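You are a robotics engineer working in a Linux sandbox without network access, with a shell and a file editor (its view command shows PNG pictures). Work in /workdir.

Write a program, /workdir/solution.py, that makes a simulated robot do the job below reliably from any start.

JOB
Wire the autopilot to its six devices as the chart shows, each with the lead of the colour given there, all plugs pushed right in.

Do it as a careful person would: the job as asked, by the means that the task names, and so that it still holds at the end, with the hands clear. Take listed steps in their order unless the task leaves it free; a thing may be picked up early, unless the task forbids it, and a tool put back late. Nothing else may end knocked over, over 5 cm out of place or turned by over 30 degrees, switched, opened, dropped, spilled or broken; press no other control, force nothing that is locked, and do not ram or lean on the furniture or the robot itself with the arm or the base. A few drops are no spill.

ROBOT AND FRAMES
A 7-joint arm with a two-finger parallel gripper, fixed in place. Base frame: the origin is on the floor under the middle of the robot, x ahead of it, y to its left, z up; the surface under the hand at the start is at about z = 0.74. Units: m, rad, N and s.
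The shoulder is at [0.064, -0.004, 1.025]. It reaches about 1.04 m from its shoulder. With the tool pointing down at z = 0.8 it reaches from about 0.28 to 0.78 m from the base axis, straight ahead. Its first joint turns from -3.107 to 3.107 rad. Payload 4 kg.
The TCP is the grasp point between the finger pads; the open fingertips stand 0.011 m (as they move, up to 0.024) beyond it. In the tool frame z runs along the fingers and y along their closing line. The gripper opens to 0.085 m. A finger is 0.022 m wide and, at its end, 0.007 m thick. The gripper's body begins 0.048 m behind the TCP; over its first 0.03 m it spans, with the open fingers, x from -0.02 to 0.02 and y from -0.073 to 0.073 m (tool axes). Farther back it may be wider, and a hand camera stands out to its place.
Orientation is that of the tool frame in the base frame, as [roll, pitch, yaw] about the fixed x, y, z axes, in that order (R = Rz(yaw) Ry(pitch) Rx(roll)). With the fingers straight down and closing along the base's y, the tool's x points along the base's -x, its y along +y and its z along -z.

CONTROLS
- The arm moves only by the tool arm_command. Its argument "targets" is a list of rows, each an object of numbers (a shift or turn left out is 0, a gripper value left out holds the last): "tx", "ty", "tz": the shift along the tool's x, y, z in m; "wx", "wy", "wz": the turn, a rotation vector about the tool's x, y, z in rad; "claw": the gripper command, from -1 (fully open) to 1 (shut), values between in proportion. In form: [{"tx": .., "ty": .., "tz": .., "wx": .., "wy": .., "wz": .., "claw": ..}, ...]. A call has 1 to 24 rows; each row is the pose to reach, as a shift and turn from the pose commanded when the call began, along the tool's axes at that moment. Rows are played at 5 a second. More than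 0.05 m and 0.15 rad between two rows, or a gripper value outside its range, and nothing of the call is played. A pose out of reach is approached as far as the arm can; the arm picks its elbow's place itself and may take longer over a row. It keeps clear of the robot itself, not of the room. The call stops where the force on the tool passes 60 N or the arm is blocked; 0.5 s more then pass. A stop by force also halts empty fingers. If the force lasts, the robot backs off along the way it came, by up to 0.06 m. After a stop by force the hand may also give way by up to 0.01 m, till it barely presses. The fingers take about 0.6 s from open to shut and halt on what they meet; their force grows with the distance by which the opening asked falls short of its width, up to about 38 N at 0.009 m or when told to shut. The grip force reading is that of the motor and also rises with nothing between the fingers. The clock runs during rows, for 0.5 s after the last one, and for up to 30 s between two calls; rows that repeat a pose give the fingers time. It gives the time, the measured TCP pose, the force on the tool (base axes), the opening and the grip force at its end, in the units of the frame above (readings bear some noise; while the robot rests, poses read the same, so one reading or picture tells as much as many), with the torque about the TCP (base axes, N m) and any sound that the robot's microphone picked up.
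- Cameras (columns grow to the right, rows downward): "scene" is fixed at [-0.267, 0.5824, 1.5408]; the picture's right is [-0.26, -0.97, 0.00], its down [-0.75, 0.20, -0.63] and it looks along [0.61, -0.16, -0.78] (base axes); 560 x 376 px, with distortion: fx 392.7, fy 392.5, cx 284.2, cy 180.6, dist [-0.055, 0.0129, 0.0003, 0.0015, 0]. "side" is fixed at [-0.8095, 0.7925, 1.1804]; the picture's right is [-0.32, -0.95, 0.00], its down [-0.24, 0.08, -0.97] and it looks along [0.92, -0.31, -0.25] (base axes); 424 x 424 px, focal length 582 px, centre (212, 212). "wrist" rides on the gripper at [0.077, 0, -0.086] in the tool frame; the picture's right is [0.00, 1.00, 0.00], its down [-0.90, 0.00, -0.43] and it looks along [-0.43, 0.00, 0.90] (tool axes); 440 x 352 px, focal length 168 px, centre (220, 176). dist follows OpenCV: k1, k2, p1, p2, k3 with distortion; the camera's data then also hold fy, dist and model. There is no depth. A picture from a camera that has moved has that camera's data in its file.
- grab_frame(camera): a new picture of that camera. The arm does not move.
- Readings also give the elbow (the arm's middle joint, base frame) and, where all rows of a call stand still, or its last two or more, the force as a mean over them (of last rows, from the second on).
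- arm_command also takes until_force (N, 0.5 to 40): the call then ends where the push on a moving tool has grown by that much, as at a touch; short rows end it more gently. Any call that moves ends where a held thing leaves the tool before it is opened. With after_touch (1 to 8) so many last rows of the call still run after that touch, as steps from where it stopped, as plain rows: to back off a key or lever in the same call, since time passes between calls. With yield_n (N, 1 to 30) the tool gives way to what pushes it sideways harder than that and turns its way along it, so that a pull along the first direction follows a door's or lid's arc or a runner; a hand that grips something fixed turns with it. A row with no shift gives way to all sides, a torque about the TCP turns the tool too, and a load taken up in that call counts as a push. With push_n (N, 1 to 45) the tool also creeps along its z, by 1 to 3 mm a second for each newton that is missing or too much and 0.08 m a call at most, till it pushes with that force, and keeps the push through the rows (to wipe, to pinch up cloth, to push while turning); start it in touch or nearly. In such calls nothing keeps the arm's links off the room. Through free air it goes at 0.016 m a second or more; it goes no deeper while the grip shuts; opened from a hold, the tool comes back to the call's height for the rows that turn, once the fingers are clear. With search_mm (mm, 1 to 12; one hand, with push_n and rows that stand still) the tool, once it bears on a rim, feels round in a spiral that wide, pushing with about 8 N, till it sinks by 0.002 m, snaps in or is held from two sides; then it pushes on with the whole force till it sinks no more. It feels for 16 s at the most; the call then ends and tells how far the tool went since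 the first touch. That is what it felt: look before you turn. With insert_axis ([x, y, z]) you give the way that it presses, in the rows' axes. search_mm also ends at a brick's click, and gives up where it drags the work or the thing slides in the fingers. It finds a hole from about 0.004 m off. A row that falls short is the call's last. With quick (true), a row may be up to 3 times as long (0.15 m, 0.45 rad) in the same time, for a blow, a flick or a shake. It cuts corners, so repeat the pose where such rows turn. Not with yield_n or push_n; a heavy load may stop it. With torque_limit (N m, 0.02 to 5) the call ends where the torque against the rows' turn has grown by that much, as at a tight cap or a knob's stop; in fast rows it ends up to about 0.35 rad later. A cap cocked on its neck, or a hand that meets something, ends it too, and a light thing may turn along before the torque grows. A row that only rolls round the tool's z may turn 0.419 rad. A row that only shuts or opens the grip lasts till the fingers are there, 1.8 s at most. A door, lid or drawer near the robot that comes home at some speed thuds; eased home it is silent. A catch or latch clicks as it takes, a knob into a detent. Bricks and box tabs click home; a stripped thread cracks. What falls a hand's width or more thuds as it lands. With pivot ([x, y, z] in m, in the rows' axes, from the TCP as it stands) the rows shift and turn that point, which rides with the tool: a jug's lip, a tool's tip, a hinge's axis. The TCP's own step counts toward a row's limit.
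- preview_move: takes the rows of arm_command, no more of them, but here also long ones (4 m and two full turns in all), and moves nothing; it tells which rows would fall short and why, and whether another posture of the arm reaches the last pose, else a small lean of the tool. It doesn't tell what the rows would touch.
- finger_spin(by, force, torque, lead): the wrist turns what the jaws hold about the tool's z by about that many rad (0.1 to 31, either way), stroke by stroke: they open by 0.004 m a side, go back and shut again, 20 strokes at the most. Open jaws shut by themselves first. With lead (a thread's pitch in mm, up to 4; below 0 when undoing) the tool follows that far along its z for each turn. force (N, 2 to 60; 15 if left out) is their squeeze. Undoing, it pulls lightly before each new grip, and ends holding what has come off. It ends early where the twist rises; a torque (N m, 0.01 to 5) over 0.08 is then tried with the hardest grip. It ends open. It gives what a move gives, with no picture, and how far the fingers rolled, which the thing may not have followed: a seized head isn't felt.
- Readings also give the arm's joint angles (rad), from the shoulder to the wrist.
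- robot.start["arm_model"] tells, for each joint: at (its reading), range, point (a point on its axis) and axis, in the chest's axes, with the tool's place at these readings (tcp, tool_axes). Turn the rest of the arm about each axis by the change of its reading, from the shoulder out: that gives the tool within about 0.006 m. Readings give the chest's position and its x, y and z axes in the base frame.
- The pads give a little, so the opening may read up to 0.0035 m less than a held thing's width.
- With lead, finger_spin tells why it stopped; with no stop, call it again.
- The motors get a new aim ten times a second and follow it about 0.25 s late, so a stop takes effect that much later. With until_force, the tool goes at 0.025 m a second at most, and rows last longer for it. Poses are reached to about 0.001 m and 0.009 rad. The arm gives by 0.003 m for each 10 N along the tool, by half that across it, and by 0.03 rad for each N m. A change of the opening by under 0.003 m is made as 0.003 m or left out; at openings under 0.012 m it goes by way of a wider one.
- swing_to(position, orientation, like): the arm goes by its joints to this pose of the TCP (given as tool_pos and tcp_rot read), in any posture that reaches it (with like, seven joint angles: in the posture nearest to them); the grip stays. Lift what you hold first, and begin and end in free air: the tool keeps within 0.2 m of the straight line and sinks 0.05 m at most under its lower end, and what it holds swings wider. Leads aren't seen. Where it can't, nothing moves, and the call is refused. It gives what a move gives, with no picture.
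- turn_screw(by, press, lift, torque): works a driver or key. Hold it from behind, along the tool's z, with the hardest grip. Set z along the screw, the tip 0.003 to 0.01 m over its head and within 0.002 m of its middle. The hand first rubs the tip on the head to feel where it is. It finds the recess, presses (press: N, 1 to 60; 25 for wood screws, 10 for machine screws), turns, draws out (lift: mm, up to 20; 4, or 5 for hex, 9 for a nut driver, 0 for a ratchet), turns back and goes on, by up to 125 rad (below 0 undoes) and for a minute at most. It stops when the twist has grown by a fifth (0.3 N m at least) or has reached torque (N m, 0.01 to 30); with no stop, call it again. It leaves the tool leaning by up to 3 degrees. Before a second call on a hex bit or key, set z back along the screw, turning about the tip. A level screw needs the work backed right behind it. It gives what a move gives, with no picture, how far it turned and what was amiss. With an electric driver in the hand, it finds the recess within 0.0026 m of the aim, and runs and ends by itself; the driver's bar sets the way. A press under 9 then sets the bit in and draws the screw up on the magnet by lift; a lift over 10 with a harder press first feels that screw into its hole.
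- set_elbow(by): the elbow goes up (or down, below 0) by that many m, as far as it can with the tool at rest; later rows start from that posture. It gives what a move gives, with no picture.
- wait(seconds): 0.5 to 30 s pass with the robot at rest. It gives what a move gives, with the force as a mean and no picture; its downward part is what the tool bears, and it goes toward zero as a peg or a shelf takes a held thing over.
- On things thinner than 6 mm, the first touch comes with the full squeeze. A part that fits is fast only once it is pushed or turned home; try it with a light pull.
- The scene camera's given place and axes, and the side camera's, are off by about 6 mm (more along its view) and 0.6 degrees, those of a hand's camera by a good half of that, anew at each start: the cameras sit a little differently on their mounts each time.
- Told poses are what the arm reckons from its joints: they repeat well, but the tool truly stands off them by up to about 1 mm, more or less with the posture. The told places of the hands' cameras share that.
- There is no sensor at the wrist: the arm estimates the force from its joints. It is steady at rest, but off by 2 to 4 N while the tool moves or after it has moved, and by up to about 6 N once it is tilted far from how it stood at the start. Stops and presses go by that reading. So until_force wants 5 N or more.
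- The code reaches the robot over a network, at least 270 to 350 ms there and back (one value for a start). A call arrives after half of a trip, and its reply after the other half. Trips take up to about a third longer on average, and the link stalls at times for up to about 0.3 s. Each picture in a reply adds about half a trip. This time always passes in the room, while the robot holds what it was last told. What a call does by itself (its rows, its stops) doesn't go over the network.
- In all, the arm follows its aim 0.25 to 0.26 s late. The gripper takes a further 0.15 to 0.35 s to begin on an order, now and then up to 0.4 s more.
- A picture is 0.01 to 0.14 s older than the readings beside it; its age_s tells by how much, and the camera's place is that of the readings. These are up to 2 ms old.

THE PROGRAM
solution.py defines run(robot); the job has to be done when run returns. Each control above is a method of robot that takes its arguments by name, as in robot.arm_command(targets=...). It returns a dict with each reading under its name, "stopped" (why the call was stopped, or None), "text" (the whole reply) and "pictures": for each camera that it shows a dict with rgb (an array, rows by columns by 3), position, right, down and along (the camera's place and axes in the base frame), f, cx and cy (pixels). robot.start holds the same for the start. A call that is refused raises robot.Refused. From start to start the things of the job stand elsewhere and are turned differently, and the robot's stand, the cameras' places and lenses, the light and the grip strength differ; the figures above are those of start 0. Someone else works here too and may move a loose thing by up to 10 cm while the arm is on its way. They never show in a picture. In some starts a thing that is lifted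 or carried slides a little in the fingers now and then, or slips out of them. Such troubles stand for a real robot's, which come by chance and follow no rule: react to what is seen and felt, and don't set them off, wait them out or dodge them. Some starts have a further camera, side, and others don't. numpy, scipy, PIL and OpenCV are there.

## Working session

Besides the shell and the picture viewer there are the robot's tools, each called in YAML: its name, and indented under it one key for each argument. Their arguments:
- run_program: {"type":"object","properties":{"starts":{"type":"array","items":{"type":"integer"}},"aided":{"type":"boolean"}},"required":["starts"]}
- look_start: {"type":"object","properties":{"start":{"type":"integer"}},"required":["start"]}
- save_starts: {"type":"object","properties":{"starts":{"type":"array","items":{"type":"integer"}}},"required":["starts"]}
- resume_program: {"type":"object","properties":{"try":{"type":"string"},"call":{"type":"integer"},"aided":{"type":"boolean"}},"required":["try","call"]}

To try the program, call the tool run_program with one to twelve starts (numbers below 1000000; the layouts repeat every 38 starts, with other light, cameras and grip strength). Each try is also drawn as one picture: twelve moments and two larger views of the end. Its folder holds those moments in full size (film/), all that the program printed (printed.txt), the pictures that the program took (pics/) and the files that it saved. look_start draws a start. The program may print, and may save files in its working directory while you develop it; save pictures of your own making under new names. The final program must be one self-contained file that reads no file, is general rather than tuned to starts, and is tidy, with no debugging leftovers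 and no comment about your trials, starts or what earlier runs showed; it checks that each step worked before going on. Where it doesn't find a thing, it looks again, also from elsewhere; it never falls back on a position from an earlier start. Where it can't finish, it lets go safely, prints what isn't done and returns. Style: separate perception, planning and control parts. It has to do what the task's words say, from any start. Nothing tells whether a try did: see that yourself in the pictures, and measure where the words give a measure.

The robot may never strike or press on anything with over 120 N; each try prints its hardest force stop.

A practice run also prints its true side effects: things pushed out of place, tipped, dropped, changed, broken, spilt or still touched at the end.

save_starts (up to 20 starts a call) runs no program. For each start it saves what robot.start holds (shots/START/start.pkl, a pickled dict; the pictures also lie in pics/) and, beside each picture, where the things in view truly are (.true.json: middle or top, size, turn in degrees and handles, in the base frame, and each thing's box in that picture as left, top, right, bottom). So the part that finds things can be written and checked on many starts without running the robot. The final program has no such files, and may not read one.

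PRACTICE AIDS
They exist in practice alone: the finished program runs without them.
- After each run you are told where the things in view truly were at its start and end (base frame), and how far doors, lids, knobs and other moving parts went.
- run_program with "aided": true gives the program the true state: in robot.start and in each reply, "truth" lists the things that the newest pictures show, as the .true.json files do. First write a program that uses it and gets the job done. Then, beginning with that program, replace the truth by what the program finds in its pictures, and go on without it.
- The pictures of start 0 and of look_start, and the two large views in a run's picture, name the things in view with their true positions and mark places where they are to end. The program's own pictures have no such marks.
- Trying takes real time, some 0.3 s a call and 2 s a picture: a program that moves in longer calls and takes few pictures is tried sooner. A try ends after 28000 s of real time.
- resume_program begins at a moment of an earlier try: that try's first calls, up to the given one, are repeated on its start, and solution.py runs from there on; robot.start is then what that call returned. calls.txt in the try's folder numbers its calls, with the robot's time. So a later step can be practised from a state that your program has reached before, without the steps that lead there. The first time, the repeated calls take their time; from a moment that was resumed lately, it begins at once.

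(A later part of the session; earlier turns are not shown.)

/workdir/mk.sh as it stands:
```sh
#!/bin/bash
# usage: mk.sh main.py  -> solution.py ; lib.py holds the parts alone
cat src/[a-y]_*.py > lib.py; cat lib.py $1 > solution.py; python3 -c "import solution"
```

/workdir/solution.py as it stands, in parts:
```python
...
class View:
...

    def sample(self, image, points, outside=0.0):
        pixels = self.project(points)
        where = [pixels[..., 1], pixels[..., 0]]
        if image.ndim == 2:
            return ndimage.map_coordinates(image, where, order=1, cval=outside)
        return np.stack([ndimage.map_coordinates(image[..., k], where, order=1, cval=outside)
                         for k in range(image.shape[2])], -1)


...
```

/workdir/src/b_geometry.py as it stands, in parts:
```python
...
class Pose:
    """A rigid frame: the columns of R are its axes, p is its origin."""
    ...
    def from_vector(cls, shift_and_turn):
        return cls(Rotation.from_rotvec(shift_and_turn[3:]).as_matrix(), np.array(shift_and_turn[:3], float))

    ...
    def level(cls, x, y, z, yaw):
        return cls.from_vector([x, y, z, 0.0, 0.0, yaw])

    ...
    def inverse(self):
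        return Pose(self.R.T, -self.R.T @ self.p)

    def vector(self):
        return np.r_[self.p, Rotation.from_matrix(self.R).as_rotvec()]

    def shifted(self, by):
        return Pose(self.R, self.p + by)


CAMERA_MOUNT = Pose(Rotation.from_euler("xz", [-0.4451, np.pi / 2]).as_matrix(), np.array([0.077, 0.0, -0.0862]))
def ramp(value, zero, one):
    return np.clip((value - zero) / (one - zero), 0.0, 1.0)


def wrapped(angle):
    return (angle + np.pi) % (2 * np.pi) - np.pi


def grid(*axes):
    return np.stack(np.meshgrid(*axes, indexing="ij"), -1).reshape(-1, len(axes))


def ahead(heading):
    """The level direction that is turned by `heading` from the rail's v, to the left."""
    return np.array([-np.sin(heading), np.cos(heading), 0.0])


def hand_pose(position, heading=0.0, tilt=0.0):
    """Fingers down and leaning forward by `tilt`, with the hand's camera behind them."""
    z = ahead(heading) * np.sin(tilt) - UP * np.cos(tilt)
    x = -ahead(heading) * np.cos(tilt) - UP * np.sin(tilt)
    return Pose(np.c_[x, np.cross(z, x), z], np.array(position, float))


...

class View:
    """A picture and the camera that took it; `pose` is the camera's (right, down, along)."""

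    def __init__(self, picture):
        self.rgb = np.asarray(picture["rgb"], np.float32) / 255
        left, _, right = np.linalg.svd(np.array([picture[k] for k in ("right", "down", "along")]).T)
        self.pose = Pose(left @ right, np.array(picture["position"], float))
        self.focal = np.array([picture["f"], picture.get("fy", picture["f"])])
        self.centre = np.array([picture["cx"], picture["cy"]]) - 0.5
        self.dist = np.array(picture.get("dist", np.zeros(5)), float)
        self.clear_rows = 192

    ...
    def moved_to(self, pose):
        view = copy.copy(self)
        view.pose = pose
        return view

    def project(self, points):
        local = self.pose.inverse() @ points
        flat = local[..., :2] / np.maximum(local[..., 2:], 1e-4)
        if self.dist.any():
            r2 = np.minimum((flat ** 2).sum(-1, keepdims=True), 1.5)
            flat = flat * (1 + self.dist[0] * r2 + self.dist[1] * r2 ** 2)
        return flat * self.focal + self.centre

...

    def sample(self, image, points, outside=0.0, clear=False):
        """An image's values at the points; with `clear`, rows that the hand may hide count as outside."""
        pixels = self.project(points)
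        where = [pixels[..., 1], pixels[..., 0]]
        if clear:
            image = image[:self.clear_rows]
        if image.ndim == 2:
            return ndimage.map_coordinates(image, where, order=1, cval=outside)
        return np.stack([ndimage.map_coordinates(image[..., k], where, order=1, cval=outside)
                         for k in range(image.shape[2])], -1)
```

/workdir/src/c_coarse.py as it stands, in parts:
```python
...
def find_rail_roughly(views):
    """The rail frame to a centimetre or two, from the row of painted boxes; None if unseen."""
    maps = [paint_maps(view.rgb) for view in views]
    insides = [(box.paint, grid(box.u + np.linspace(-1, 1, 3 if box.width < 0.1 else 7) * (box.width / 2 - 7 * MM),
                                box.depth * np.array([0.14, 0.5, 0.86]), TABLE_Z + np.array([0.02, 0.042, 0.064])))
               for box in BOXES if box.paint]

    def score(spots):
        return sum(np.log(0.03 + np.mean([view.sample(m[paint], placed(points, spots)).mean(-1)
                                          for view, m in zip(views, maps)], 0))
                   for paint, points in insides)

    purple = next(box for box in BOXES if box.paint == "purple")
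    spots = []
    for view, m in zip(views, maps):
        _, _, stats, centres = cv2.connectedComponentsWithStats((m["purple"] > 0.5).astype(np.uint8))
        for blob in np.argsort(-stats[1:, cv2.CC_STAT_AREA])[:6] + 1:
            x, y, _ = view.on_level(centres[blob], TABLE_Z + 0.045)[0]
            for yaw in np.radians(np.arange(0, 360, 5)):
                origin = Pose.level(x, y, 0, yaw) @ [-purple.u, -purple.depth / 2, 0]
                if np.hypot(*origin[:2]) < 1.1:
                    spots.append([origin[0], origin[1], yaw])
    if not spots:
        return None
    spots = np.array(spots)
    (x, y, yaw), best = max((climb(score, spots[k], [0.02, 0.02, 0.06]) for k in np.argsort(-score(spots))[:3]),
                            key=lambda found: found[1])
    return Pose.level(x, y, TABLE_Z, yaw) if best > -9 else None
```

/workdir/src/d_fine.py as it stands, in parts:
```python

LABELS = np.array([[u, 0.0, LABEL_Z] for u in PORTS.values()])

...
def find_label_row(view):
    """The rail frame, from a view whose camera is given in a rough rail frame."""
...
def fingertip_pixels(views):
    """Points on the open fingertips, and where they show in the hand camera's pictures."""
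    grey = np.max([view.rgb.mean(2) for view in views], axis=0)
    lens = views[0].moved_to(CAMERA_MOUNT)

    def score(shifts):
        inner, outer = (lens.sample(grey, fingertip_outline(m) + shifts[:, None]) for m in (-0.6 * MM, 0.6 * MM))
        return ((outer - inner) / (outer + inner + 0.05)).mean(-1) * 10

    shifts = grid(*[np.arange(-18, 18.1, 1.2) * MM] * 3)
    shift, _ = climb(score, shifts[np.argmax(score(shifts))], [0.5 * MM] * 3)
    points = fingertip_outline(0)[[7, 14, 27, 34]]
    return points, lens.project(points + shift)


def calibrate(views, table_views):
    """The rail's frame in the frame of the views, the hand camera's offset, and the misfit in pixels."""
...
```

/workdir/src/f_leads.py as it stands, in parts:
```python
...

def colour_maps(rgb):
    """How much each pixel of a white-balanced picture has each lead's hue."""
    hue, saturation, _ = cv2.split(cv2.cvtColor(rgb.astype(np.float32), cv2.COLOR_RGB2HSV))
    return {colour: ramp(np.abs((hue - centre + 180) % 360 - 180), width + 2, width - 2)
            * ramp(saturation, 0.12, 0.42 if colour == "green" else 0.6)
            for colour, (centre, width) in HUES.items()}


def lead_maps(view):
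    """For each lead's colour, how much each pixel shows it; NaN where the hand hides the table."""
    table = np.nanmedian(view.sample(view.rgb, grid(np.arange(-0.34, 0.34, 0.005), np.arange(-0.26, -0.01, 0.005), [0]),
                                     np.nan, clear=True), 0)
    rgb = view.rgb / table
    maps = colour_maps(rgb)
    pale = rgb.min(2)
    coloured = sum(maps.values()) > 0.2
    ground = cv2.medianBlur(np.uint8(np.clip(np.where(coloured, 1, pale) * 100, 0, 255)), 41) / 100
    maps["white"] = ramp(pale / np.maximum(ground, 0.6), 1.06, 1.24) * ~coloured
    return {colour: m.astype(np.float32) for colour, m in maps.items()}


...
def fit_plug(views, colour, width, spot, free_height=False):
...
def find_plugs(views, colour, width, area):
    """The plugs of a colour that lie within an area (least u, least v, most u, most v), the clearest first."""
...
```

```bash
cd /workdir; cat > src/a_head.py <<'E'
"""Wires the autopilot to its six devices as the chart shows.

The rail frame has its origin on the table under the middle of the autopilot's front:
u runs along the row of boxes from the GPS to POWER, v into their fronts, z up.
Lengths are in metres, angles in radians.
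"""
import copy
import functools
import itertools
from collections import Counter
from dataclasses import dataclass

import cv2
import numpy as np
from scipy import ndimage
from scipy.optimize import least_squares, linear_sum_assignment, minimize
from scipy.spatial.transform import Rotation

MM = 0.001
UP = np.array([0.0, 0.0, 1.0])
TABLE_Z = 0.74

# The hand.
FULL_GAP = 0.0852
FINGER_HALF = 0.011
FINGER_THICK = 0.0078
NARROW_TIP_Z = 0.0243

# The leads.
HUES = {"red": (357, 15), "orange": (25, 13), "yellow": (50, 14), "green": (133, 40), "blue": (216, 28)}
COLOURS = [*HUES, "white"]
PLUG_LENGTH = 0.025
PLUG_HEIGHT = 0.013
PIN_LENGTH = 0.009
FLAT, ROUND = 0.017, 0.013
CORD_LENGTH = 0.36
CORD_RADIUS = 0.002


# The boxes on the rail.
@dataclass(frozen=True)
class Box:
    u: float
    paint: str
    width: float = 0.052
    depth: float = 0.056


@dataclass(frozen=True)
class Socket:
    name: str
    u: float
    plug_width: float


BOXES = [Box(-0.280, "light"), Box(-0.150, "dark"), Box(0.0, "dark", 0.222, 0.066),
         Box(0.150, "teal"), Box(0.215, "purple"), Box(0.280, "red")]
DEVICES = [Socket("GPS", -0.280, FLAT), Socket("RECEIVER", -0.215, FLAT), Socket("BUZZER", -0.150, ROUND),
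           Socket("RADIO", 0.150, FLAT), Socket("AIRSPEED", 0.215, ROUND), Socket("POWER", 0.280, ROUND)]
PORTS = [Socket(f"port {letter}", 0.034 * (k - 2.5), FLAT if k < 3 else ROUND) for k, letter in enumerate("ABCDEF")]
SOCKET_Z = 0.036
LABEL_Z = 0.062
LABEL_HALF = (0.0108, 0.0117)
TABLE_AREA = (-0.42, -0.30, 0.42, -0.004)


class Unfinished(Exception):
    """The job cannot be carried on."""
E
python3 - <<'E'
s=open('src/c_coarse.py').read(); s=s.replace("for box in BOXES if box.paint]","for box in BOXES]"); open('src/c_coarse.py','w').write(s)
s=open('src/d_fine.py').read(); s=s.replace("[[u, 0.0, LABEL_Z] for u in PORTS.values()]","[[port.u, 0.0, LABEL_Z] for port in PORTS]"); open('src/d_fine.py','w').write(s)
s=open('src/b_geometry.py').read()
s=s.replace('''outside=0.0, clear=False):
        """An image's values at the points; with `clear`, rows that the hand may hide count as outside."""
''','''outside=0.0):
        """The values of an image of the picture's size at the places where the points show."""
''').replace('''        if clear:
            image = image[:self.clear_rows]
''','').replace("self.clear_rows = 192","self.hidden = np.zeros(self.rgb.shape[:2], bool)")
s=s.replace('''class View:''','''def tip_depth(gap):
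    """How far the fingertips stand beyond the TCP: they swing forward as they close."""
    return np.interp(gap, [0.02, 0.035, 0.06, FULL_GAP], [NARROW_TIP_Z, 0.0235, 0.0195, 0.011])


def hand_girth(height, gap):
    """The half sizes of the hand along the tool's x and y at a height above the fingertips."""
    heights = [0.0, 0.014, 0.022, 0.036, 0.052, 0.07, 0.095, 0.14]
    x = np.interp(height, heights, [FINGER_HALF, FINGER_HALF, FINGER_HALF, 0.014, 0.015, 0.02, 0.022, 0.04])
    y = np.interp(height, heights, gap / 2 + np.array([FINGER_THICK, FINGER_THICK, 0.014, 0.022, 0.033, 0.044, 0.056, 0.056]))
    return x, np.minimum(y, 0.075)


class View:''')
open('src/b_geometry.py','w').write(s)
s=open('src/f_leads.py').read()
s=s.replace(", clear=True","")
s=s.replace('''    table = np.nanmedian(view.sample(view.rgb, grid(np.arange(-0.34, 0.34, 0.005), np.arange(-0.26, -0.01, 0.005), [0]),
                                     np.nan), 0)
    rgb = view.rgb / table
''','''    table = grid(np.arange(-0.34, 0.34, 0.005), np.arange(-0.26, -0.01, 0.005), [0])
    rgb = view.rgb / np.nanmedian(view.sample(np.where(view.hidden[..., None], np.nan, view.rgb), table, np.nan), 0)
''').replace("np.where(coloured, 1, pale)","np.where(coloured | view.hidden, 1, pale)")
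s=s.replace("{colour: m.astype(np.float32) for colour, m in maps.items()}","{colour: np.where(view.hidden, np.nan, m).astype(np.float32) for colour, m in maps.items()}")
s=s.replace('''def colour_maps(''','''def hand_mask(lens, gap):
    """The pixels that the hand hides; `lens` is a view whose camera is given in the tool frame."""
    mask = np.zeros(lens.rgb.shape[:2], np.uint8)
    for side in (-1, 1):
        corners = []
        for height in (0.0, 0.022, 0.036, 0.052, 0.07):
            x, y = hand_girth(height, gap)
            corners += [[a, side * b, tip_depth(gap) - height] for a in (-x, x) for b in (gap / 2, y + 0.15 * height)]
        cv2.fillConvexPoly(mask, cv2.convexHull(np.int32(np.round(lens.project(corners)))), 1)
    mask[270:] = 1
    return ndimage.binary_dilation(mask, iterations=3)


def colour_maps(''')
s+='''

def lead_points(views, middle, reach):
    """Points on the middle lines of all that lies within `reach` of a place, and their colours."""
    axes = [np.arange(c - reach, c + reach, 1.5 * MM) for c in middle[:2]] + [np.arange(-0.008, 0.07, 2 * MM)]
    cells = grid(*axes)
    votes = np.zeros((len(COLOURS) + 2, len(cells)), np.int8)
    blank, unseen = len(COLOURS), len(COLOURS) + 1
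    for view in views:
        maps = np.array([view.leads[colour] for colour in COLOURS])
        kinds = np.where(view.hidden, unseen, np.where(maps.sum(0) > 0.4, maps.argmax(0), blank))
        pixels = view.project(cells)
        votes[ndimage.map_coordinates(kinds, pixels.T[::-1], order=0, cval=unseen), np.arange(len(cells))] += 1
    filled = (votes[blank] == 0) & (votes[:blank].max(0) >= 2) & (votes[unseen] <= len(views) - 3) & (cells[:, 1] < -3 * MM)
    upright = np.zeros((3, 3, 3), bool)
    upright[1, 1] = True
    runs = ndimage.label(filled.reshape([len(axis) for axis in axes]), upright)[0].ravel()[filled] - 1
    size = np.bincount(runs)
    points = np.stack([np.bincount(runs, cells[filled, k]) / size for k in range(3)], -1)
    kinds = np.stack([np.bincount(runs, count[filled]) for count in votes[:blank]]).argmax(0)
    points[points[:, 2] < 4.2 * MM, 2] = CORD_RADIUS
    return points, np.array(COLOURS)[kinds]


def trace_cord(points, plug, length=0.075):
    """Level frames every 5 mm along a plug's cord, from its boot on, through the points of its colour."""
    step = 5 * MM
    frames = [plug.pose @ Pose.level(0, -PLUG_LENGTH / 2 - 2 * step, 0, 0)]
    while len(frames) * step < length:
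        near = points[(np.linalg.norm(points - frames[-1].p, axis=1) < 0.025)]
        options = []
        for turn in np.linspace(-0.36, 0.36, 13):
            frame = frames[-1] @ Pose.level(0, 0, 0, turn) @ Pose.level(0, -step, 0, 0)
            local = frame.inverse() @ near
            band = (np.abs(local[:, 0]) < 3.5 * MM) & (np.abs(local[:, 1] + step / 2) < 1.5 * step) \\
                & (np.abs(local[:, 2]) < 7 * MM)
            support = np.exp(-(local[band, 0] / (2 * MM)) ** 2).sum() * (1 - 0.5 * abs(turn))
            options.append((support, frame, local[band, 2]))
        support, frame, heights = max(options, key=lambda option: option[0])
        if support < 4:
            break
        frames.append(frame.shifted(UP * np.median(heights)))
    return frames


def seated_share(views, socket, colour):
    """How much of the top of a plug that sits in the socket shows that colour."""
    top = grid(socket.u + np.array([-3, 0, 3]) * MM, np.array([-20, -14, -8]) * MM, [SOCKET_Z + PLUG_HEIGHT / 2])
    shares = [view.sample(view.leads[colour], top, np.nan).mean() for view in views]
    return np.nanmax([0, *shares])
'''
open('src/f_leads.py','w').write(s)
E
cat > src/k_plan.py <<'E'


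# ---------------------------------------------------------------- planning

@dataclass
class Grasp:
    """Where the TCP goes, how far the fingers are open on the way down, and how bad a choice it is."""
    pose: Pose
    heading: float
    tilt: float
    gap: float
    cost: float
    clear: bool


def hand_shell(gap):
    """Points on the outside of the fingers, the hand and its camera (tool frame)."""
    heights = np.arange(0, 0.141, 0.007)
    x, y = hand_girth(heights, gap)
    shell = [np.c_[a * x, b * y, tip_depth(gap) - heights] for a in (-1, 0, 1) for b in (-1, -0.5, 0, 0.5, 1)]
    return np.concatenate(shell + [grid([0.05, 0.1], [-0.03, 0, 0.03], [-0.11, -0.065])])


def rail_clearance(points, seated=()):
    """How far the nearest of the points is from the boxes, their aerials and the plugs in them."""
    blocks = [[(-0.33, -0.002, 0), (0.33, 0.08, 0.012)], [(-0.308, 0, 0), (0.308, 0.08, 0.074)],
              [(-0.113, 0, 0), (0.113, 0.08, 0.084)], [(-0.31, 0.02, 0), (-0.19, 0.08, 0.122)],
              [(0.12, 0.02, 0), (0.25, 0.08, 0.122)]]
    blocks += [[(s.u - s.plug_width / 2, -0.03, SOCKET_Z - 0.007), (s.u + s.plug_width / 2, 0, SOCKET_Z + 0.007)]
               for s in seated]
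    low, high = np.array(blocks).transpose(1, 0, 2)[:, :, None]
    return np.maximum(low - points, points - high).max(-1).min()


def lead_clearance(pose, gap, points):
    """How far the hand at a pose, come down along its fingers, stays from the leads' points."""
    x, y, z = (pose.inverse() @ points).T
    height = tip_depth(gap) - z
    half_x, half_y = hand_girth(height, gap)
    apart = np.max([np.abs(x) - half_x, np.abs(y) - half_y, 1 * MM - 2 * (height + CORD_RADIUS)], 0)
    return np.sort(np.r_[apart, [0.01] * 3])[2]


def tilt_to_reach(position, heading, shoulder):
    """The least forward lean of the fingers that leaves the elbow bent with the TCP at this place."""
    for tilt in np.arange(0.1, 0.5, 0.025):
        wrist = hand_pose(position, heading, tilt) @ [0, 0, -0.309]
        if np.linalg.norm(wrist - shoulder) < 0.695:
            break
    return tilt


def fingers_at(spot, heading, tilt, gap, floor):
    """The TCP pose with the fingertips about a spot and their lowest corner at the height `floor`."""
    pose = hand_pose([spot[0], spot[1], floor + FINGER_HALF * np.sin(abs(tilt))], heading, tilt)
    return pose.shifted(-pose.R[:, 2] * NARROW_TIP_Z)


def rate_grasp(pose, heading, tilt, gap, bias, points, seated):
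    leads, rail = lead_clearance(pose, gap, points), rail_clearance(pose @ hand_shell(gap), seated)
    cost = bias + 3 * ramp(leads, 2.5 * MM, 0) + 3 * ramp(rail, 6 * MM, 2 * MM) \
        + max(-leads, 0) / MM + 10 * max(2 * MM - rail, 0) / MM
    return Grasp(pose, heading, tilt, gap, cost, leads > 0.5 * MM and rail > 2 * MM)


def plan_plug_grasp(plug, least_tilt, points, seated):
    """The best way to take a plug by the rear of its body, with the pin standing out in front."""
    grasps = []
    base = max(plug.p[2] - PLUG_HEIGHT / 2, 0)
    for (room, shift), back, raised, lean in itertools.product(
            [(5.5, 0), (4, 0), (2.5, 0), (3, 1.2), (3, -1.2)], (4.5, 7, 10), (0, 1), (0, 0.12, 0.24)):
        tilt, gap = least_tilt + lean, plug.width + 2 * room * MM
        if tilt > max(least_tilt, 0.36):
            continue
        floor = max(base, 5 * MM) if raised else base + 1.5 * MM
        pose = fingers_at(plug.pose @ [shift * MM, -back * MM, 0], plug.heading, tilt, gap, floor)
        bias = 0.25 * (5.5 - room + abs(shift)) + 0.25 * (back - 4.5) + raised * (1.2 + 8 * (tilt - 0.1)) + 5 * lean
        grasps.append(rate_grasp(pose, plug.heading, tilt, gap, bias, points, seated))
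    return min(grasps, key=lambda grasp: (not grasp.clear, grasp.cost))


def plan_cord_grasp(cord, points, seated):
    """The best way to take a cord near its plug, given level frames along it."""
    grasps = []
    for (k, frame), room, turn, tilt in itertools.product(
            enumerate(cord), (6, 4, 2.5), (0, -0.3, 0.3), (0.03, 0.25)):
        heading, gap = wrapped(frame.vector()[5] + turn), 2 * (CORD_RADIUS + room * MM) + 0.022 * abs(turn) + 2 * MM
        pose = fingers_at(frame.p - (k == 0) * 3 * MM * frame.R[:, 1], heading, tilt, gap, max(frame.p[2] - 6 * MM, 0.5 * MM))
        bias = 0.25 * k + 0.2 * (6 - room) + 3 * abs(turn) + 8 * tilt
        grasps.append(rate_grasp(pose, heading, tilt, gap, bias, points, seated))
    return min(grasps, key=lambda grasp: (not grasp.clear, grasp.cost))


def without_own(points, colours, plug, cord):
    """The points that belong neither to the plug nor to the traced part of its cord."""
    local = plug.pose.inverse() @ points
    own = (np.abs(local[:, 0]) < plug.width / 2 + 2.5 * MM) & (np.abs(local[:, 1] + 3 * MM) < PLUG_LENGTH / 2 + 7 * MM)
    for frame in cord:
        own |= np.linalg.norm((points - frame.p) * [1, 1, 0.3], axis=1) < 5.5 * MM
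    pin = (np.abs(local[:, 0]) < plug.width / 2 + 1 * MM) & (np.abs(local[:, 1]) < PLUG_LENGTH / 2 + PIN_LENGTH + 2 * MM)
    return points[~(own & (colours == plug.colour)) & ~(pin & (colours == "white") & (local[:, 1] > 0) & (local[:, 2] < 6 * MM))]


def lies_under(plug, points):
    """Whether a cord crosses above the plug, so that it would be lifted with it."""
    x, y, z = (plug.pose.inverse() @ points).T
    return ((np.abs(x) < plug.width / 2 + 2 * MM) & (y > -PLUG_LENGTH / 2) & (y < PLUG_LENGTH / 2 + PIN_LENGTH + 2 * MM)
            & (z > 1 * MM)).sum() > 5


def plan_free_spot(plug, points, seated):
    """A place behind the plug where it would lie clear of everything, as (place, heading)."""
    options = []
    for back, side, share in itertools.product((0.025, 0.04, 0.055), (0, -0.015, 0.015, -0.03, 0.03, -0.045, 0.045),
                                               (1, 0.5, 0)):
        place, heading = plug.pose @ [side, -back, 0], plug.heading - np.clip(plug.heading, -1.2, 1.2) * (1 - share)
        gap = plug.width + 0.02
        clearance = min(lead_clearance(fingers_at(place + ahead(heading) * y, heading, 0, gap, 0), gap, points)
                        for y in (-0.008, 0.012))
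        rail = rail_clearance(fingers_at(place, heading, 0.1, gap, 0) @ hand_shell(gap), seated)
        cost = 20 * (back + abs(side)) + 0.3 * abs(heading) + 0.3 * abs(heading - plug.heading) \
            + 4 * ramp(clearance, 0.004, -0.008) + 8 * ramp(rail, 0.015, 0) + 8 * ramp(place[1], -0.21, -0.25)
        options.append((cost, place, heading))
    return min(options, key=lambda option: option[0])[1:]


def final_loop(sockets):
    """Points (u, v) along the loop that a lead makes once it joins its two sockets."""
    left, right = (socket.u for socket in sockets)
    half = (right - left) / 2
    angle = np.linspace(0, np.pi, 60)
    depth = (CORD_LENGTH - 0.9 * half) / 2 - 0.2 * half
    return np.c_[left + half * (1 - np.cos(angle)), -0.03 - depth * np.sin(angle) ** 0.75]


def next_lead(wiring, loose, trouble):
    """The lead to begin with, so that finished loops come to lie on few of the plugs still loose."""
    def covers(first, later):
        loop = final_loop(wiring[first])
        return sum(ramp(np.linalg.norm(loop - plug.p[:2], axis=1).min(), 0.04, 0.015) for plug in loose[later])

    cost = {pair: covers(*pair) for pair in itertools.permutations(loose, 2)}
    return min(itertools.permutations(loose),
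               key=lambda order: trouble[order[0]] + sum(cost[pair] for pair in itertools.combinations(order, 2)))[0]


def pair_up(plugs, sockets):
    """A lead's plugs with their sockets, so that its loop opens out; the better one to move first comes first."""
    if len(plugs) == 1 or len(sockets) == 1:
        return [(plugs[0], min(sockets, key=lambda socket: abs(socket.u - plugs[0].p[0])))]
    forward = sum(ahead(plug.heading) for plug in plugs) + 0.3 * ahead(0)
    left, right = sorted(plugs, key=lambda plug: np.cross(forward, UP) @ plug.p)
    spans = [right.p[0] - sockets[0].u, sockets[1].u - left.p[0]]
    pairs = [(left, sockets[0]), (right, sockets[1])]
    return [pairs[k] for k in np.argsort([span if span > 0.05 else 1 - span for span in spans])]
E
cat > src/m_arm.py <<'E'


# ---------------------------------------------------------------- control: the arm

class Arm:
    """Moves the hand between poses given in `frame` and keeps track of the pose last commanded."""

    # Wrist flipped and elbow out to the side: the last joint can then turn the hand either way.
    WORK_POSTURE = np.array([0.81, 0.51, 1.4, 1.34, 2.55, -1.51, 0.5])

    def __init__(self, robot):
        self.robot = robot
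        self.frame = Pose(np.eye(3), np.zeros(3))
        self.camera_offset = Pose(np.eye(3), np.zeros(3))
        self.heard = ""
        self._bias = np.zeros(3)
        self._take(robot.start)
        self._aim = self._measured

    @property
    def pose(self):
        return self.frame.inverse() @ self._measured.shifted(self._bias)

    @property
    def aim(self):
        return self.frame.inverse() @ self._aim.shifted(self._bias)

    @property
    def shoulder(self):
        return self.frame.inverse() @ np.add(self.robot.start["chest position"],
                                             self.robot.start["arm_model"]["point"][1])

    @property
    def force(self):
        return self.frame.R.T @ self.reply["wrist_force"]

    @property
    def gap(self):
        return self.reply["finger_gap"]

    @property
    def joints(self):
        return np.array(self.reply["joint angles"])

    def _take(self, reply):
        self.reply = reply
        self._measured = Pose(Rotation.from_euler("xyz", reply["tcp_rot"]).as_matrix(), np.array(reply["tool_pos"]))
        self.heard += " ".join(line for line in reply["text"].splitlines() if line.startswith("heard"))

    def look(self):
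        """A picture from the hand. Its camera's place also tells where the hand is among the things seen."""
        self.last = self.robot.grab_frame(camera="wrist")  # DBG
        view = View(self.last["pictures"]["wrist"])
        self._bias = (view.pose @ CAMERA_MOUNT.inverse()).p - self._measured.p
        view.pose = self.frame.inverse() @ view.pose @ self.camera_offset
        view.hidden = hand_mask(view.moved_to(CAMERA_MOUNT @ self.camera_offset), self.gap)
        return view

    def _tool_at(self, joints):
        start = self.robot.start
        model = start["arm_model"]
        tool = Pose(np.array(model["tool_axes"]).T, np.array(model["tcp"]))
        for point, axis, turn in list(zip(model["point"], model["axis"], joints - model["at"]))[::-1]:
            R = Rotation.from_rotvec(np.array(axis) * turn).as_matrix()
            tool = Pose(R, point - R @ point) @ tool
        return Pose(np.array(start["chest axes"]).T, np.array(start["chest position"])) @ tool

    def _swing(self, joints):
        tool = self._tool_at(joints)
        try:
            self._take(self.robot.swing_to(position=tool.p.tolist(), like=joints.tolist(),
                                           orientation=Rotation.from_matrix(tool.R).as_euler("xyz").tolist()))
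        except self.robot.Refused:
            return False
        self._aim = self._measured
        return True

    def take_work_posture(self):
        """Swings to the work posture high over the table, in parts where the whole way is refused."""
        self.move(self.aim.shifted(UP * max(0.0, 0.36 - self.aim.p[2])))
        toward = -self.frame.R @ self.shoulder
        goal = self.WORK_POSTURE + np.eye(7)[0] * np.arctan2(toward[1], toward[0])
        for _ in range(6):
            if np.abs(goal - self.joints).max() < 0.25:
                return
            any(self._swing(self.joints + share * (goal - self.joints)) for share in (1, 0.7, 0.58, 0.35, 0.2))
        raise Unfinished("the arm cannot take its work posture")

    @property
    def in_work_posture(self):
        _, _, swivel, _, _, bend, _ = self.joints
        return 0.3 < swivel < 1.9 and bend < -0.3

    def move(self, *goals, gap=None, step=0.04, settle=1, free=True, **options):
        """Goes through the goals in straight lines. True if nothing stopped it and, in free air, it arrived."""
        path = [self.aim]
        for goal in goals:
            begin = path[-1]
            way = (begin.inverse() @ goal).vector()
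            count = int(np.ceil(max(np.linalg.norm(way[:3]) / step, np.linalg.norm(way[3:]) / 0.13, 1e-6)))
            path += [begin @ Pose.from_vector(way * k / count) for k in range(1, count + 1)]
        path = path[1:] + path[-1:] * settle
        while path:
            part, path = (path, []) if len(path) <= 24 else (path[:20], path[20:])
            shifts = [self.aim.inverse() @ pose for pose in part]
            rows = [dict(zip(("tx", "ty", "tz", "wx", "wy", "wz"), shift.vector().tolist())) for shift in shifts]
            if gap is not None:
                rows[0]["claw"] = float(np.clip(1 - 2 * gap / 0.085, -1, 1))
            self._take(self.robot.arm_command(targets=rows, **options))
            self._aim = self._aim @ shifts[-1]
            error = (self._aim.inverse() @ self._measured).vector()
            short = np.linalg.norm(error[:3]) > 4 * MM or np.linalg.norm(error[3:]) > 0.03
            if self.reply["stopped"] or (free and short):
                self._aim = self._measured
                return False
        if free:
            self._aim = self._aim @ Pose.from_vector(0.3 * error)
        return True

    def set_gap(self, gap):
        self.move(self.aim, gap=gap, settle=2, free=False)

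    def feel_for_hole(self, direction, force, width):
        """Presses along the direction and feels round in a spiral until what is held slips in."""
        self._take(self.robot.arm_command(targets=[{}] * 10, push_n=force, search_mm=width / MM,
                                          insert_axis=(self.aim.R.T @ direction).tolist()))
        self._aim = self._measured
E
cat > src/p_job.py <<'E'


# ---------------------------------------------------------------- control: the job

class Wirer:
    """Finds the rail, reads the chart and puts one plug after another into its socket."""

    def __init__(self, robot):
        self.robot = robot
        self.arm = Arm(robot)
        self.wiring = {}
        self.seated = {}
        self.failures = Counter()

    # -- getting about

    def travel(self, goal, gap=None):
        """Takes the empty hand to a pose, over the top of the boxes where they are in the way."""
        arm = self.arm
        begin, shell = arm.aim, hand_shell(max(arm.gap, gap or 0))
        way = (begin.inverse() @ goal).vector()
        direct = all(rail_clearance(begin @ Pose.from_vector(way * k) @ shell, self.seated) > 0.008
                     for k in np.linspace(0.05, 0.95, 19))
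        over = [] if direct else [pose.shifted(UP * max(0, 0.16 - pose.p[2])) for pose in (begin, goal)]
        return arm.move(*over, goal, gap=gap)

    def look_from(self, position, heading=0.0, tilt=0.1):
        tilt = max(tilt, tilt_to_reach(position, heading, self.arm.shoulder))
        pose = hand_pose(position, heading, tilt)
        while rail_clearance(pose @ hand_shell(FULL_GAP), self.seated) < 0.018:
            pose = pose.shifted(UP * 0.01)
        self.travel(pose, FULL_GAP)
        return self.arm.look()

    # -- finding out

    def locate_rail(self):
        arm = self.arm
        rail = find_rail_roughly([View(picture) for picture in self.robot.start["pictures"].values()])
        if rail is None:
            raise Unfinished("the rail with the autopilot is nowhere to be seen")
        arm.frame = rail
        arm.take_work_posture()
        table_views = [self.look_from([u, -0.2, 0.2]) for u in (-0.03, 0.03)]
        arm.frame = arm.frame @ find_label_row(self.look_from([0, -0.08, 0.21], 0, 0.35))
        views = [arm.look()] + [self.look_from(*place) for place in (
            ([0.02, -0.04, 0.15], 0.55, 0.3), ([-0.02, -0.04, 0.15], -0.55, 0.3), ([0, -0.045, 0.085], 0, 0.2))]
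        rail, arm.camera_offset, misfit = calibrate(views, table_views)
        arm.frame = arm.frame @ rail
        log('rail', arm.frame.vector() * 1e3, 'cam', arm.camera_offset.vector() * 1e3, misfit)  # DBG
        dump('cal', (arm.frame, arm.camera_offset))  # DBG

    def read_chart(self):
        for device, port, colour in zip(DEVICES, [0, 2, 3, 1, 5, 4], "blue yellow white green orange red".split()):
            self.wiring[colour] = sorted([device, PORTS[port]], key=lambda socket: socket.u)

    def open_sockets(self, colour):
        return [socket for socket in self.wiring[colour] if socket not in self.seated]

    def survey(self):
        """Looks over the whole table: checks the plugs put in so far and finds the loose ones."""
        if not self.arm.in_work_posture:
            log('posture', self.arm.joints)  # DBG
            self.arm.take_work_posture()
        order = 1 if self.arm.aim.p[0] < 0 else -1
        views = [self.look_from([u, v, 0.19]) for u, v in ((-0.22, -0.095), (0, -0.12), (0.22, -0.095))[::order]]
        log('seated', {s.name: round(seated_share(views, s, c), 2) for s, c in self.seated.items() if seated_share(views, s, c) < 0.9})  # DBG
        loose = {}
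        for colour, sockets in self.wiring.items():
            missing = len(self.open_sockets(colour))
            if missing:
                plugs = find_plugs(views, colour, sockets[0].plug_width, TABLE_AREA)
                log('  ', colour, [(p.p[:2] * 1e3, round(p.heading, 2), round(p.score, 2)) for p in plugs], quiet=True)  # DBG
                plugs = [plug for plug in plugs if plug.score > 0.4][:missing]
                if plugs:
                    loose[colour] = plugs
        dump('survey', views)  # DBG
        return loose

    def inspect(self, plug):
        """Looks at a plug from three sides: its exact place, its cord, and the points of all else near it."""
        u, v, _ = plug.p - 0.015 * ahead(plug.heading)
        order = 1 if self.arm.aim.p[0] < u else -1
        views = [self.look_from([u + du, v + dv, 0.1]) for du, dv in ((-0.1, 0.04), (0, -0.035), (0.1, 0.04))[::order]]
        near = find_plugs(views, plug.colour, plug.width, (u - 0.05, v - 0.05, u + 0.05, min(v + 0.05, TABLE_AREA[3])))
        near = [other for other in near if np.linalg.norm(other.p - plug.p) < 0.015 and other.score > 0.4]
        dump('inspect', (views, plug))  # DBG
        if not near:
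            return None
        plug = fit_plug(views, plug.colour, plug.width, np.r_[near[0].p[:2], near[0].heading, near[0].p[2]], True)
        log('inspect', plug)  # DBG
        if plug.p[2] < PLUG_HEIGHT / 2 + 2.5 * MM:
            plug.p[2] = PLUG_HEIGHT / 2
        points, colours = lead_points(views, [u, v], 0.085)
        cord = trace_cord(points[colours == plug.colour], plug)
        return plug, cord, without_own(points, colours, plug, cord), points[colours != plug.colour]

    # -- handling

    def reach_down(self, grasp, plug):
        """Brings the open fingers down round a plug or its cord, if it is still there."""
        arm = self.arm
        above = grasp.pose.shifted(-0.055 * grasp.pose.R[:, 2])
        if not self.travel(above.shifted(UP * 0.03), grasp.gap) or not arm.move(above):
            log('cannot reach', arm.joints)  # DBG
            return False
        view = arm.look()
        again = fit_plug([view], plug.colour, plug.width, np.r_[plug.p[:2], plug.heading, plug.p[2]])
        shift = plug.pose.inverse() @ again.p
        log('  again', shift * 1e3, round(again.heading - plug.heading, 2), round(again.score, 2), 'q', arm.joints)  # DBG
        if again.score > 0 and (np.linalg.norm(shift) > 4 * MM or again.score < 0.3):
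            return False
        if arm.move(grasp.pose, until_force=9):
            return True
        log('  touched', (arm.pose.p - grasp.pose.p) * 1e3, arm.reply['stopped'])  # DBG
        if arm.pose.p[2] - grasp.pose.p[2] < 1.5 * MM:
            return True
        arm.move(above)
        return False

    def let_go(self, gap):
        self.arm.set_gap(gap)
        self.arm.move(self.arm.aim.shifted(-0.06 * self.arm.aim.R[:, 2]))

    def pull_clear(self, plug, cord, points, others):
        """Takes the cord behind a plug that cannot be gripped and draws the plug to a free place."""
        arm = self.arm
        grasp = plan_cord_grasp(cord, points, self.seated)
        place, heading = plan_free_spot(plug, others, self.seated)
        log('pull clear', len(cord), plug.pose.inverse() @ grasp.pose.p * 1e3, grasp.heading, grasp.tilt, grasp.gap, grasp.cost, grasp.clear, 'to', place * 1e3, heading)  # DBG
        if rail_clearance(grasp.pose @ hand_shell(grasp.gap), self.seated) < 0 or not self.reach_down(grasp, plug):
            return
        arm.set_gap(0.0)
        log('  cord gap', arm.gap)  # DBG
        goal = Pose.level(*place, heading) @ plug.pose.inverse() @ grasp.pose
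        lift = UP * 3 * MM
        arm.move(grasp.pose.shifted(lift), grasp.pose.shifted(lift - 0.025 * ahead(plug.heading)), goal.shifted(lift),
                 until_force=12)
        log('  ', arm.reply['stopped'])  # DBG
        self.let_go(0.016)

    def pick(self, plug, grasp, points):
        """Grips a plug and lifts it; gives its frame in the tool frame, or None if it is not in hand."""
        arm = self.arm
        if not self.reach_down(grasp, plug):
            return None
        arm.set_gap(0.0)
        log('  gap', arm.gap, 'at', (arm.pose.p - grasp.pose.p) * 1e3, arm.force)  # DBG
        if abs(arm.gap - plug.width + 0.3 * MM) > 1.5 * MM:
            self.let_go(max(grasp.gap, arm.gap + 4 * MM))
            return None
        held = Pose(grasp.pose.R.T @ plug.pose.R, (arm.pose.inverse() @ plug.p) * [1, 0, 1])
        dump('gripped', (arm.look(), held, arm.pose, plug, arm.last.get('truth')))  # DBG
        if lies_under(plug, points):
            log('  under')  # DBG
            arm.move(arm.aim.shifted(UP * 2 * MM - 0.03 * ahead(plug.heading)), until_force=12)
        return held

    def carry(self, held, socket):
        """Brings the held plug before its socket. True if it came there freely."""
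        arm = self.arm
        before = Pose.level(socket.u, -PLUG_LENGTH / 2 - PIN_LENGTH - 0.008, SOCKET_Z, 0) @ held.inverse()
        height = before.p[2] + 0.035
        up = arm.aim.shifted(-arm.aim.R[:, 2] * (height - arm.aim.p[2]))
        clear = up.shifted([0, min(0, -0.09 - up.p[1]) * ramp(abs(up.R[1, 1]), 0.05, 0.3), 0])
        over = before.shifted(UP * 0.035)
        ok = arm.move(up, step=0.015, settle=0) and arm.move(clear, over.shifted([0, -0.035, 0]), over, step=0.025, settle=0) \
            and arm.move(before, step=0.015)
        log('  carried', ok, arm.reply['stopped'], arm.force, arm.gap, arm.joints)  # DBG
        return ok

    def insert(self, held, socket):
        """Pushes the held plug home. True if it snapped in."""
        arm = self.arm
        pin = held @ [0, PLUG_LENGTH / 2 + PIN_LENGTH, 0]
        dump('before', (arm.look(), held, arm.pose, socket, arm.last.get('truth')))  # DBG

        def tip():
            return (arm.pose @ pin - [socket.u, 0, SOCKET_Z]) * 1e3

        arm.heard = ""
        rest = arm.force
        log('  before', tip())  # DBG
        arm.move(Pose.level(socket.u, -PLUG_LENGTH / 2 - PIN_LENGTH + 0.006, SOCKET_Z, 0) @ held.inverse(), free=False, step=0.004)
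        log('  in', tip(), arm.force - rest, arm.heard)  # DBG
        dump('in', (arm.look(), held, arm.pose, socket, arm.last.get('truth')))  # DBG
        if tip()[1] < 3:
            arm.feel_for_hole(ahead(0), 14, 5 * MM)
            log('  search', tip(), arm.force - rest, arm.heard, [l for l in arm.reply['text'].splitlines() if 'search' in l or 'touch' in l])  # DBG
        for _ in range(8):
            if "snap" in arm.heard or rest[1] - arm.force[1] > 38:
                break
            arm.move(arm.aim.shifted([0, 4 * MM, 0]), free=False)
            log('  push', tip(), arm.force - rest, arm.heard)  # DBG
        return "snap" in arm.heard

    def put_back(self, held, plug):
        """Lays the held plug down where it was taken from."""
        arm = self.arm
        arm.move(arm.pose.shifted([0, -0.025, 0]))
        down = plug.pose.shifted(UP * 2 * MM) @ held.inverse()
        arm.move(arm.aim.shifted([0, -0.03, 0.035]), down.shifted(UP * 0.065), down.shifted(UP * 0.02), step=0.025)
        arm.move(down, until_force=7)
        self.let_go(plug.width + 0.01)

    def connect(self, plug, socket):
        """One attempt at taking a plug to its socket."""
        arm = self.arm
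        seen = self.inspect(plug)
        if seen is None:
            return
        plug, cord, points, others = seen
        tilt = tilt_to_reach([socket.u, -0.02, 0.055], 0, arm.shoulder)
        grasp = plan_plug_grasp(plug, tilt, points, self.seated)
        log('grasp', plug.pose.inverse() @ (grasp.pose @ [0, 0, NARROW_TIP_Z]) * 1e3, round(grasp.tilt, 2), round(grasp.gap, 3), round(grasp.cost, 1), grasp.clear)  # DBG
        if not grasp.clear:
            self.pull_clear(plug, cord, points, others)
            return
        held = self.pick(plug, grasp, points)
        if held is None:
            return
        if self.carry(held, socket) and self.insert(held, socket):
            home = Pose.level(socket.u, -PLUG_LENGTH / 2, SOCKET_Z, 0) @ held.inverse()
            arm.move(Pose(home.R, np.array([home.p[0], arm.pose.p[1] + 1 * MM, home.p[2]])), free=False)
            log('  relaxed', arm.force, (arm.pose.p - home.p) * 1e3)  # DBG
            self.let_go(plug.width + 7 * MM)
            if "pop" not in arm.heard:
                self.seated[socket] = plug.colour
        else:
            self.put_back(held, plug)

    def work(self):
        self.locate_rail()
        self.read_chart()
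        for _ in range(30):
            loose = self.survey()
            if not loose:
                break
            begun = [colour for colour in loose if len(self.open_sockets(colour)) == 1 and self.failures[colour] < 4]
            colour = begun[0] if begun else next_lead(self.wiring, loose, self.failures)
            pairs = pair_up(loose[colour], self.open_sockets(colour))
            plug, socket = pairs[0]
            log(f'== {self.arm.reply["t"]:.0f}s', colour, socket.name, plug.p[:2] * 1e3, round(plug.heading, 2))  # DBG
            self.connect(plug, socket)
            if socket not in self.seated:
                self.failures[colour] += 1
            if self.failures.total() > 10:  # DBG
                break  # DBG


def run(robot):
    wirer = Wirer(robot)
    wirer.work()
    print('seated', len(wirer.seated), dict(wirer.failures))  # DBG
E
cat > dbg.py <<'E'


import pickle  # DBG
np.set_printoptions(precision=2, suppress=True, linewidth=200, legacy='1.25')  # DBG
_N = [0]  # DBG
def log(*a, quiet=False):  # DBG
    with open('log.txt', 'a') as f: print(*a, file=f)  # DBG
def _plain(x):  # DBG
    if isinstance(x, View): return ('View', np.uint8(x.rgb * 255 + .5), x.pose.R, x.pose.p, x.focal, x.centre, np.packbits(x.hidden))  # DBG
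    if isinstance(x, (Pose, Plug, Socket)): return (type(x).__name__, dict(x.__dict__))  # DBG
    if isinstance(x, (list, tuple)): return [_plain(y) for y in x]  # DBG
    return x  # DBG
def dump(name, x):  # DBG
    _N[0] += 1; pickle.dump(_plain(x), open(f'd{_N[0]:03d}_{name}.pkl', 'wb')); log(f'      [d{_N[0]:03d}_{name}]')  # DBG
E
./mk.sh dbg.py && wc -l solution.py
```

```text
1041 solution.py
```

run_program:
  starts: [5]
  aided: true

```text
start 5: the program ran to its end; ended at 682 s after 402 calls; force stops 0; side effects: none; picture: runs/011_start5/film.png
truly, at the start (base frame, m): blue lead middle [0.375, 0.19, 0.742]; blue plug middle [0.468, 0.124, 0.746], turned -115.0 degrees; blue plug middle [0.486, 0.162, 0.746], turned -115.0 degrees; yellow lead middle [0.374, -0.038, 0.742]; yellow plug middle [0.481, -0.081, 0.746], turned -101.0 degrees; yellow plug middle [0.489, -0.039, 0.746], turned -101.0 degrees; white lead middle [0.382, 0.351, 0.742]; white plug middle [0.473, 0.28, 0.746], turned -117.0 degrees; white plug middle [0.492, 0.317, 0.746], turned -117.0 degrees; green lead middle [0.383, -0.324, 0.742]; green plug middle [0.483, -0.268, 0.746], turned -71.0 degrees; green plug middle [0.496, -0.308, 0.746], turned -71.0 degrees; orange lead middle [0.43, 0.062, 0.742]; orange plug middle [0.543, 0.082, 0.746], turned -90.0 degrees; orange plug middle [0.543, 0.04, 0.746], turned -90.0 degrees; red lead middle [0.367, -0.124, 0.742]
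truly, at the end (base frame, m): blue lead middle [0.461, 0.173, 0.757]; blue plug middle [0.562, 0.075, 0.776], turned -91.0 degrees; blue plug middle [0.562, 0.27, 0.776], turned -89.0 degrees; yellow lead middle [0.333, -0.001, 0.743]; yellow plug middle [0.449, -0.031, 0.746], turned -98.0 degrees; yellow plug middle [0.442, 0.0, 0.746], turned -102.0 degrees; white lead middle [0.372, 0.354, 0.741]; white plug middle [0.456, 0.297, 0.746], turned -102.0 degrees; white plug middle [0.491, 0.317, 0.746], turned -116.0 degrees; green lead middle [0.375, -0.335, 0.742]; green plug middle [0.459, -0.273, 0.746], turned -72.0 degrees; green plug middle [0.496, -0.308, 0.746], turned -71.0 degrees; orange lead middle [0.459, -0.132, 0.759]; orange plug middle [0.562, -0.095, 0.776], turned -91.0 degrees; orange plug middle [0.56, -0.224, 0.776], turned -94.0 degrees; red lead middle [0.428, -0.087, 0.75]
seated 5 {'orange': 1, 'blue': 1, 'green': 1, 'yellow': 3, 'white': 1, 'red': 4}
```

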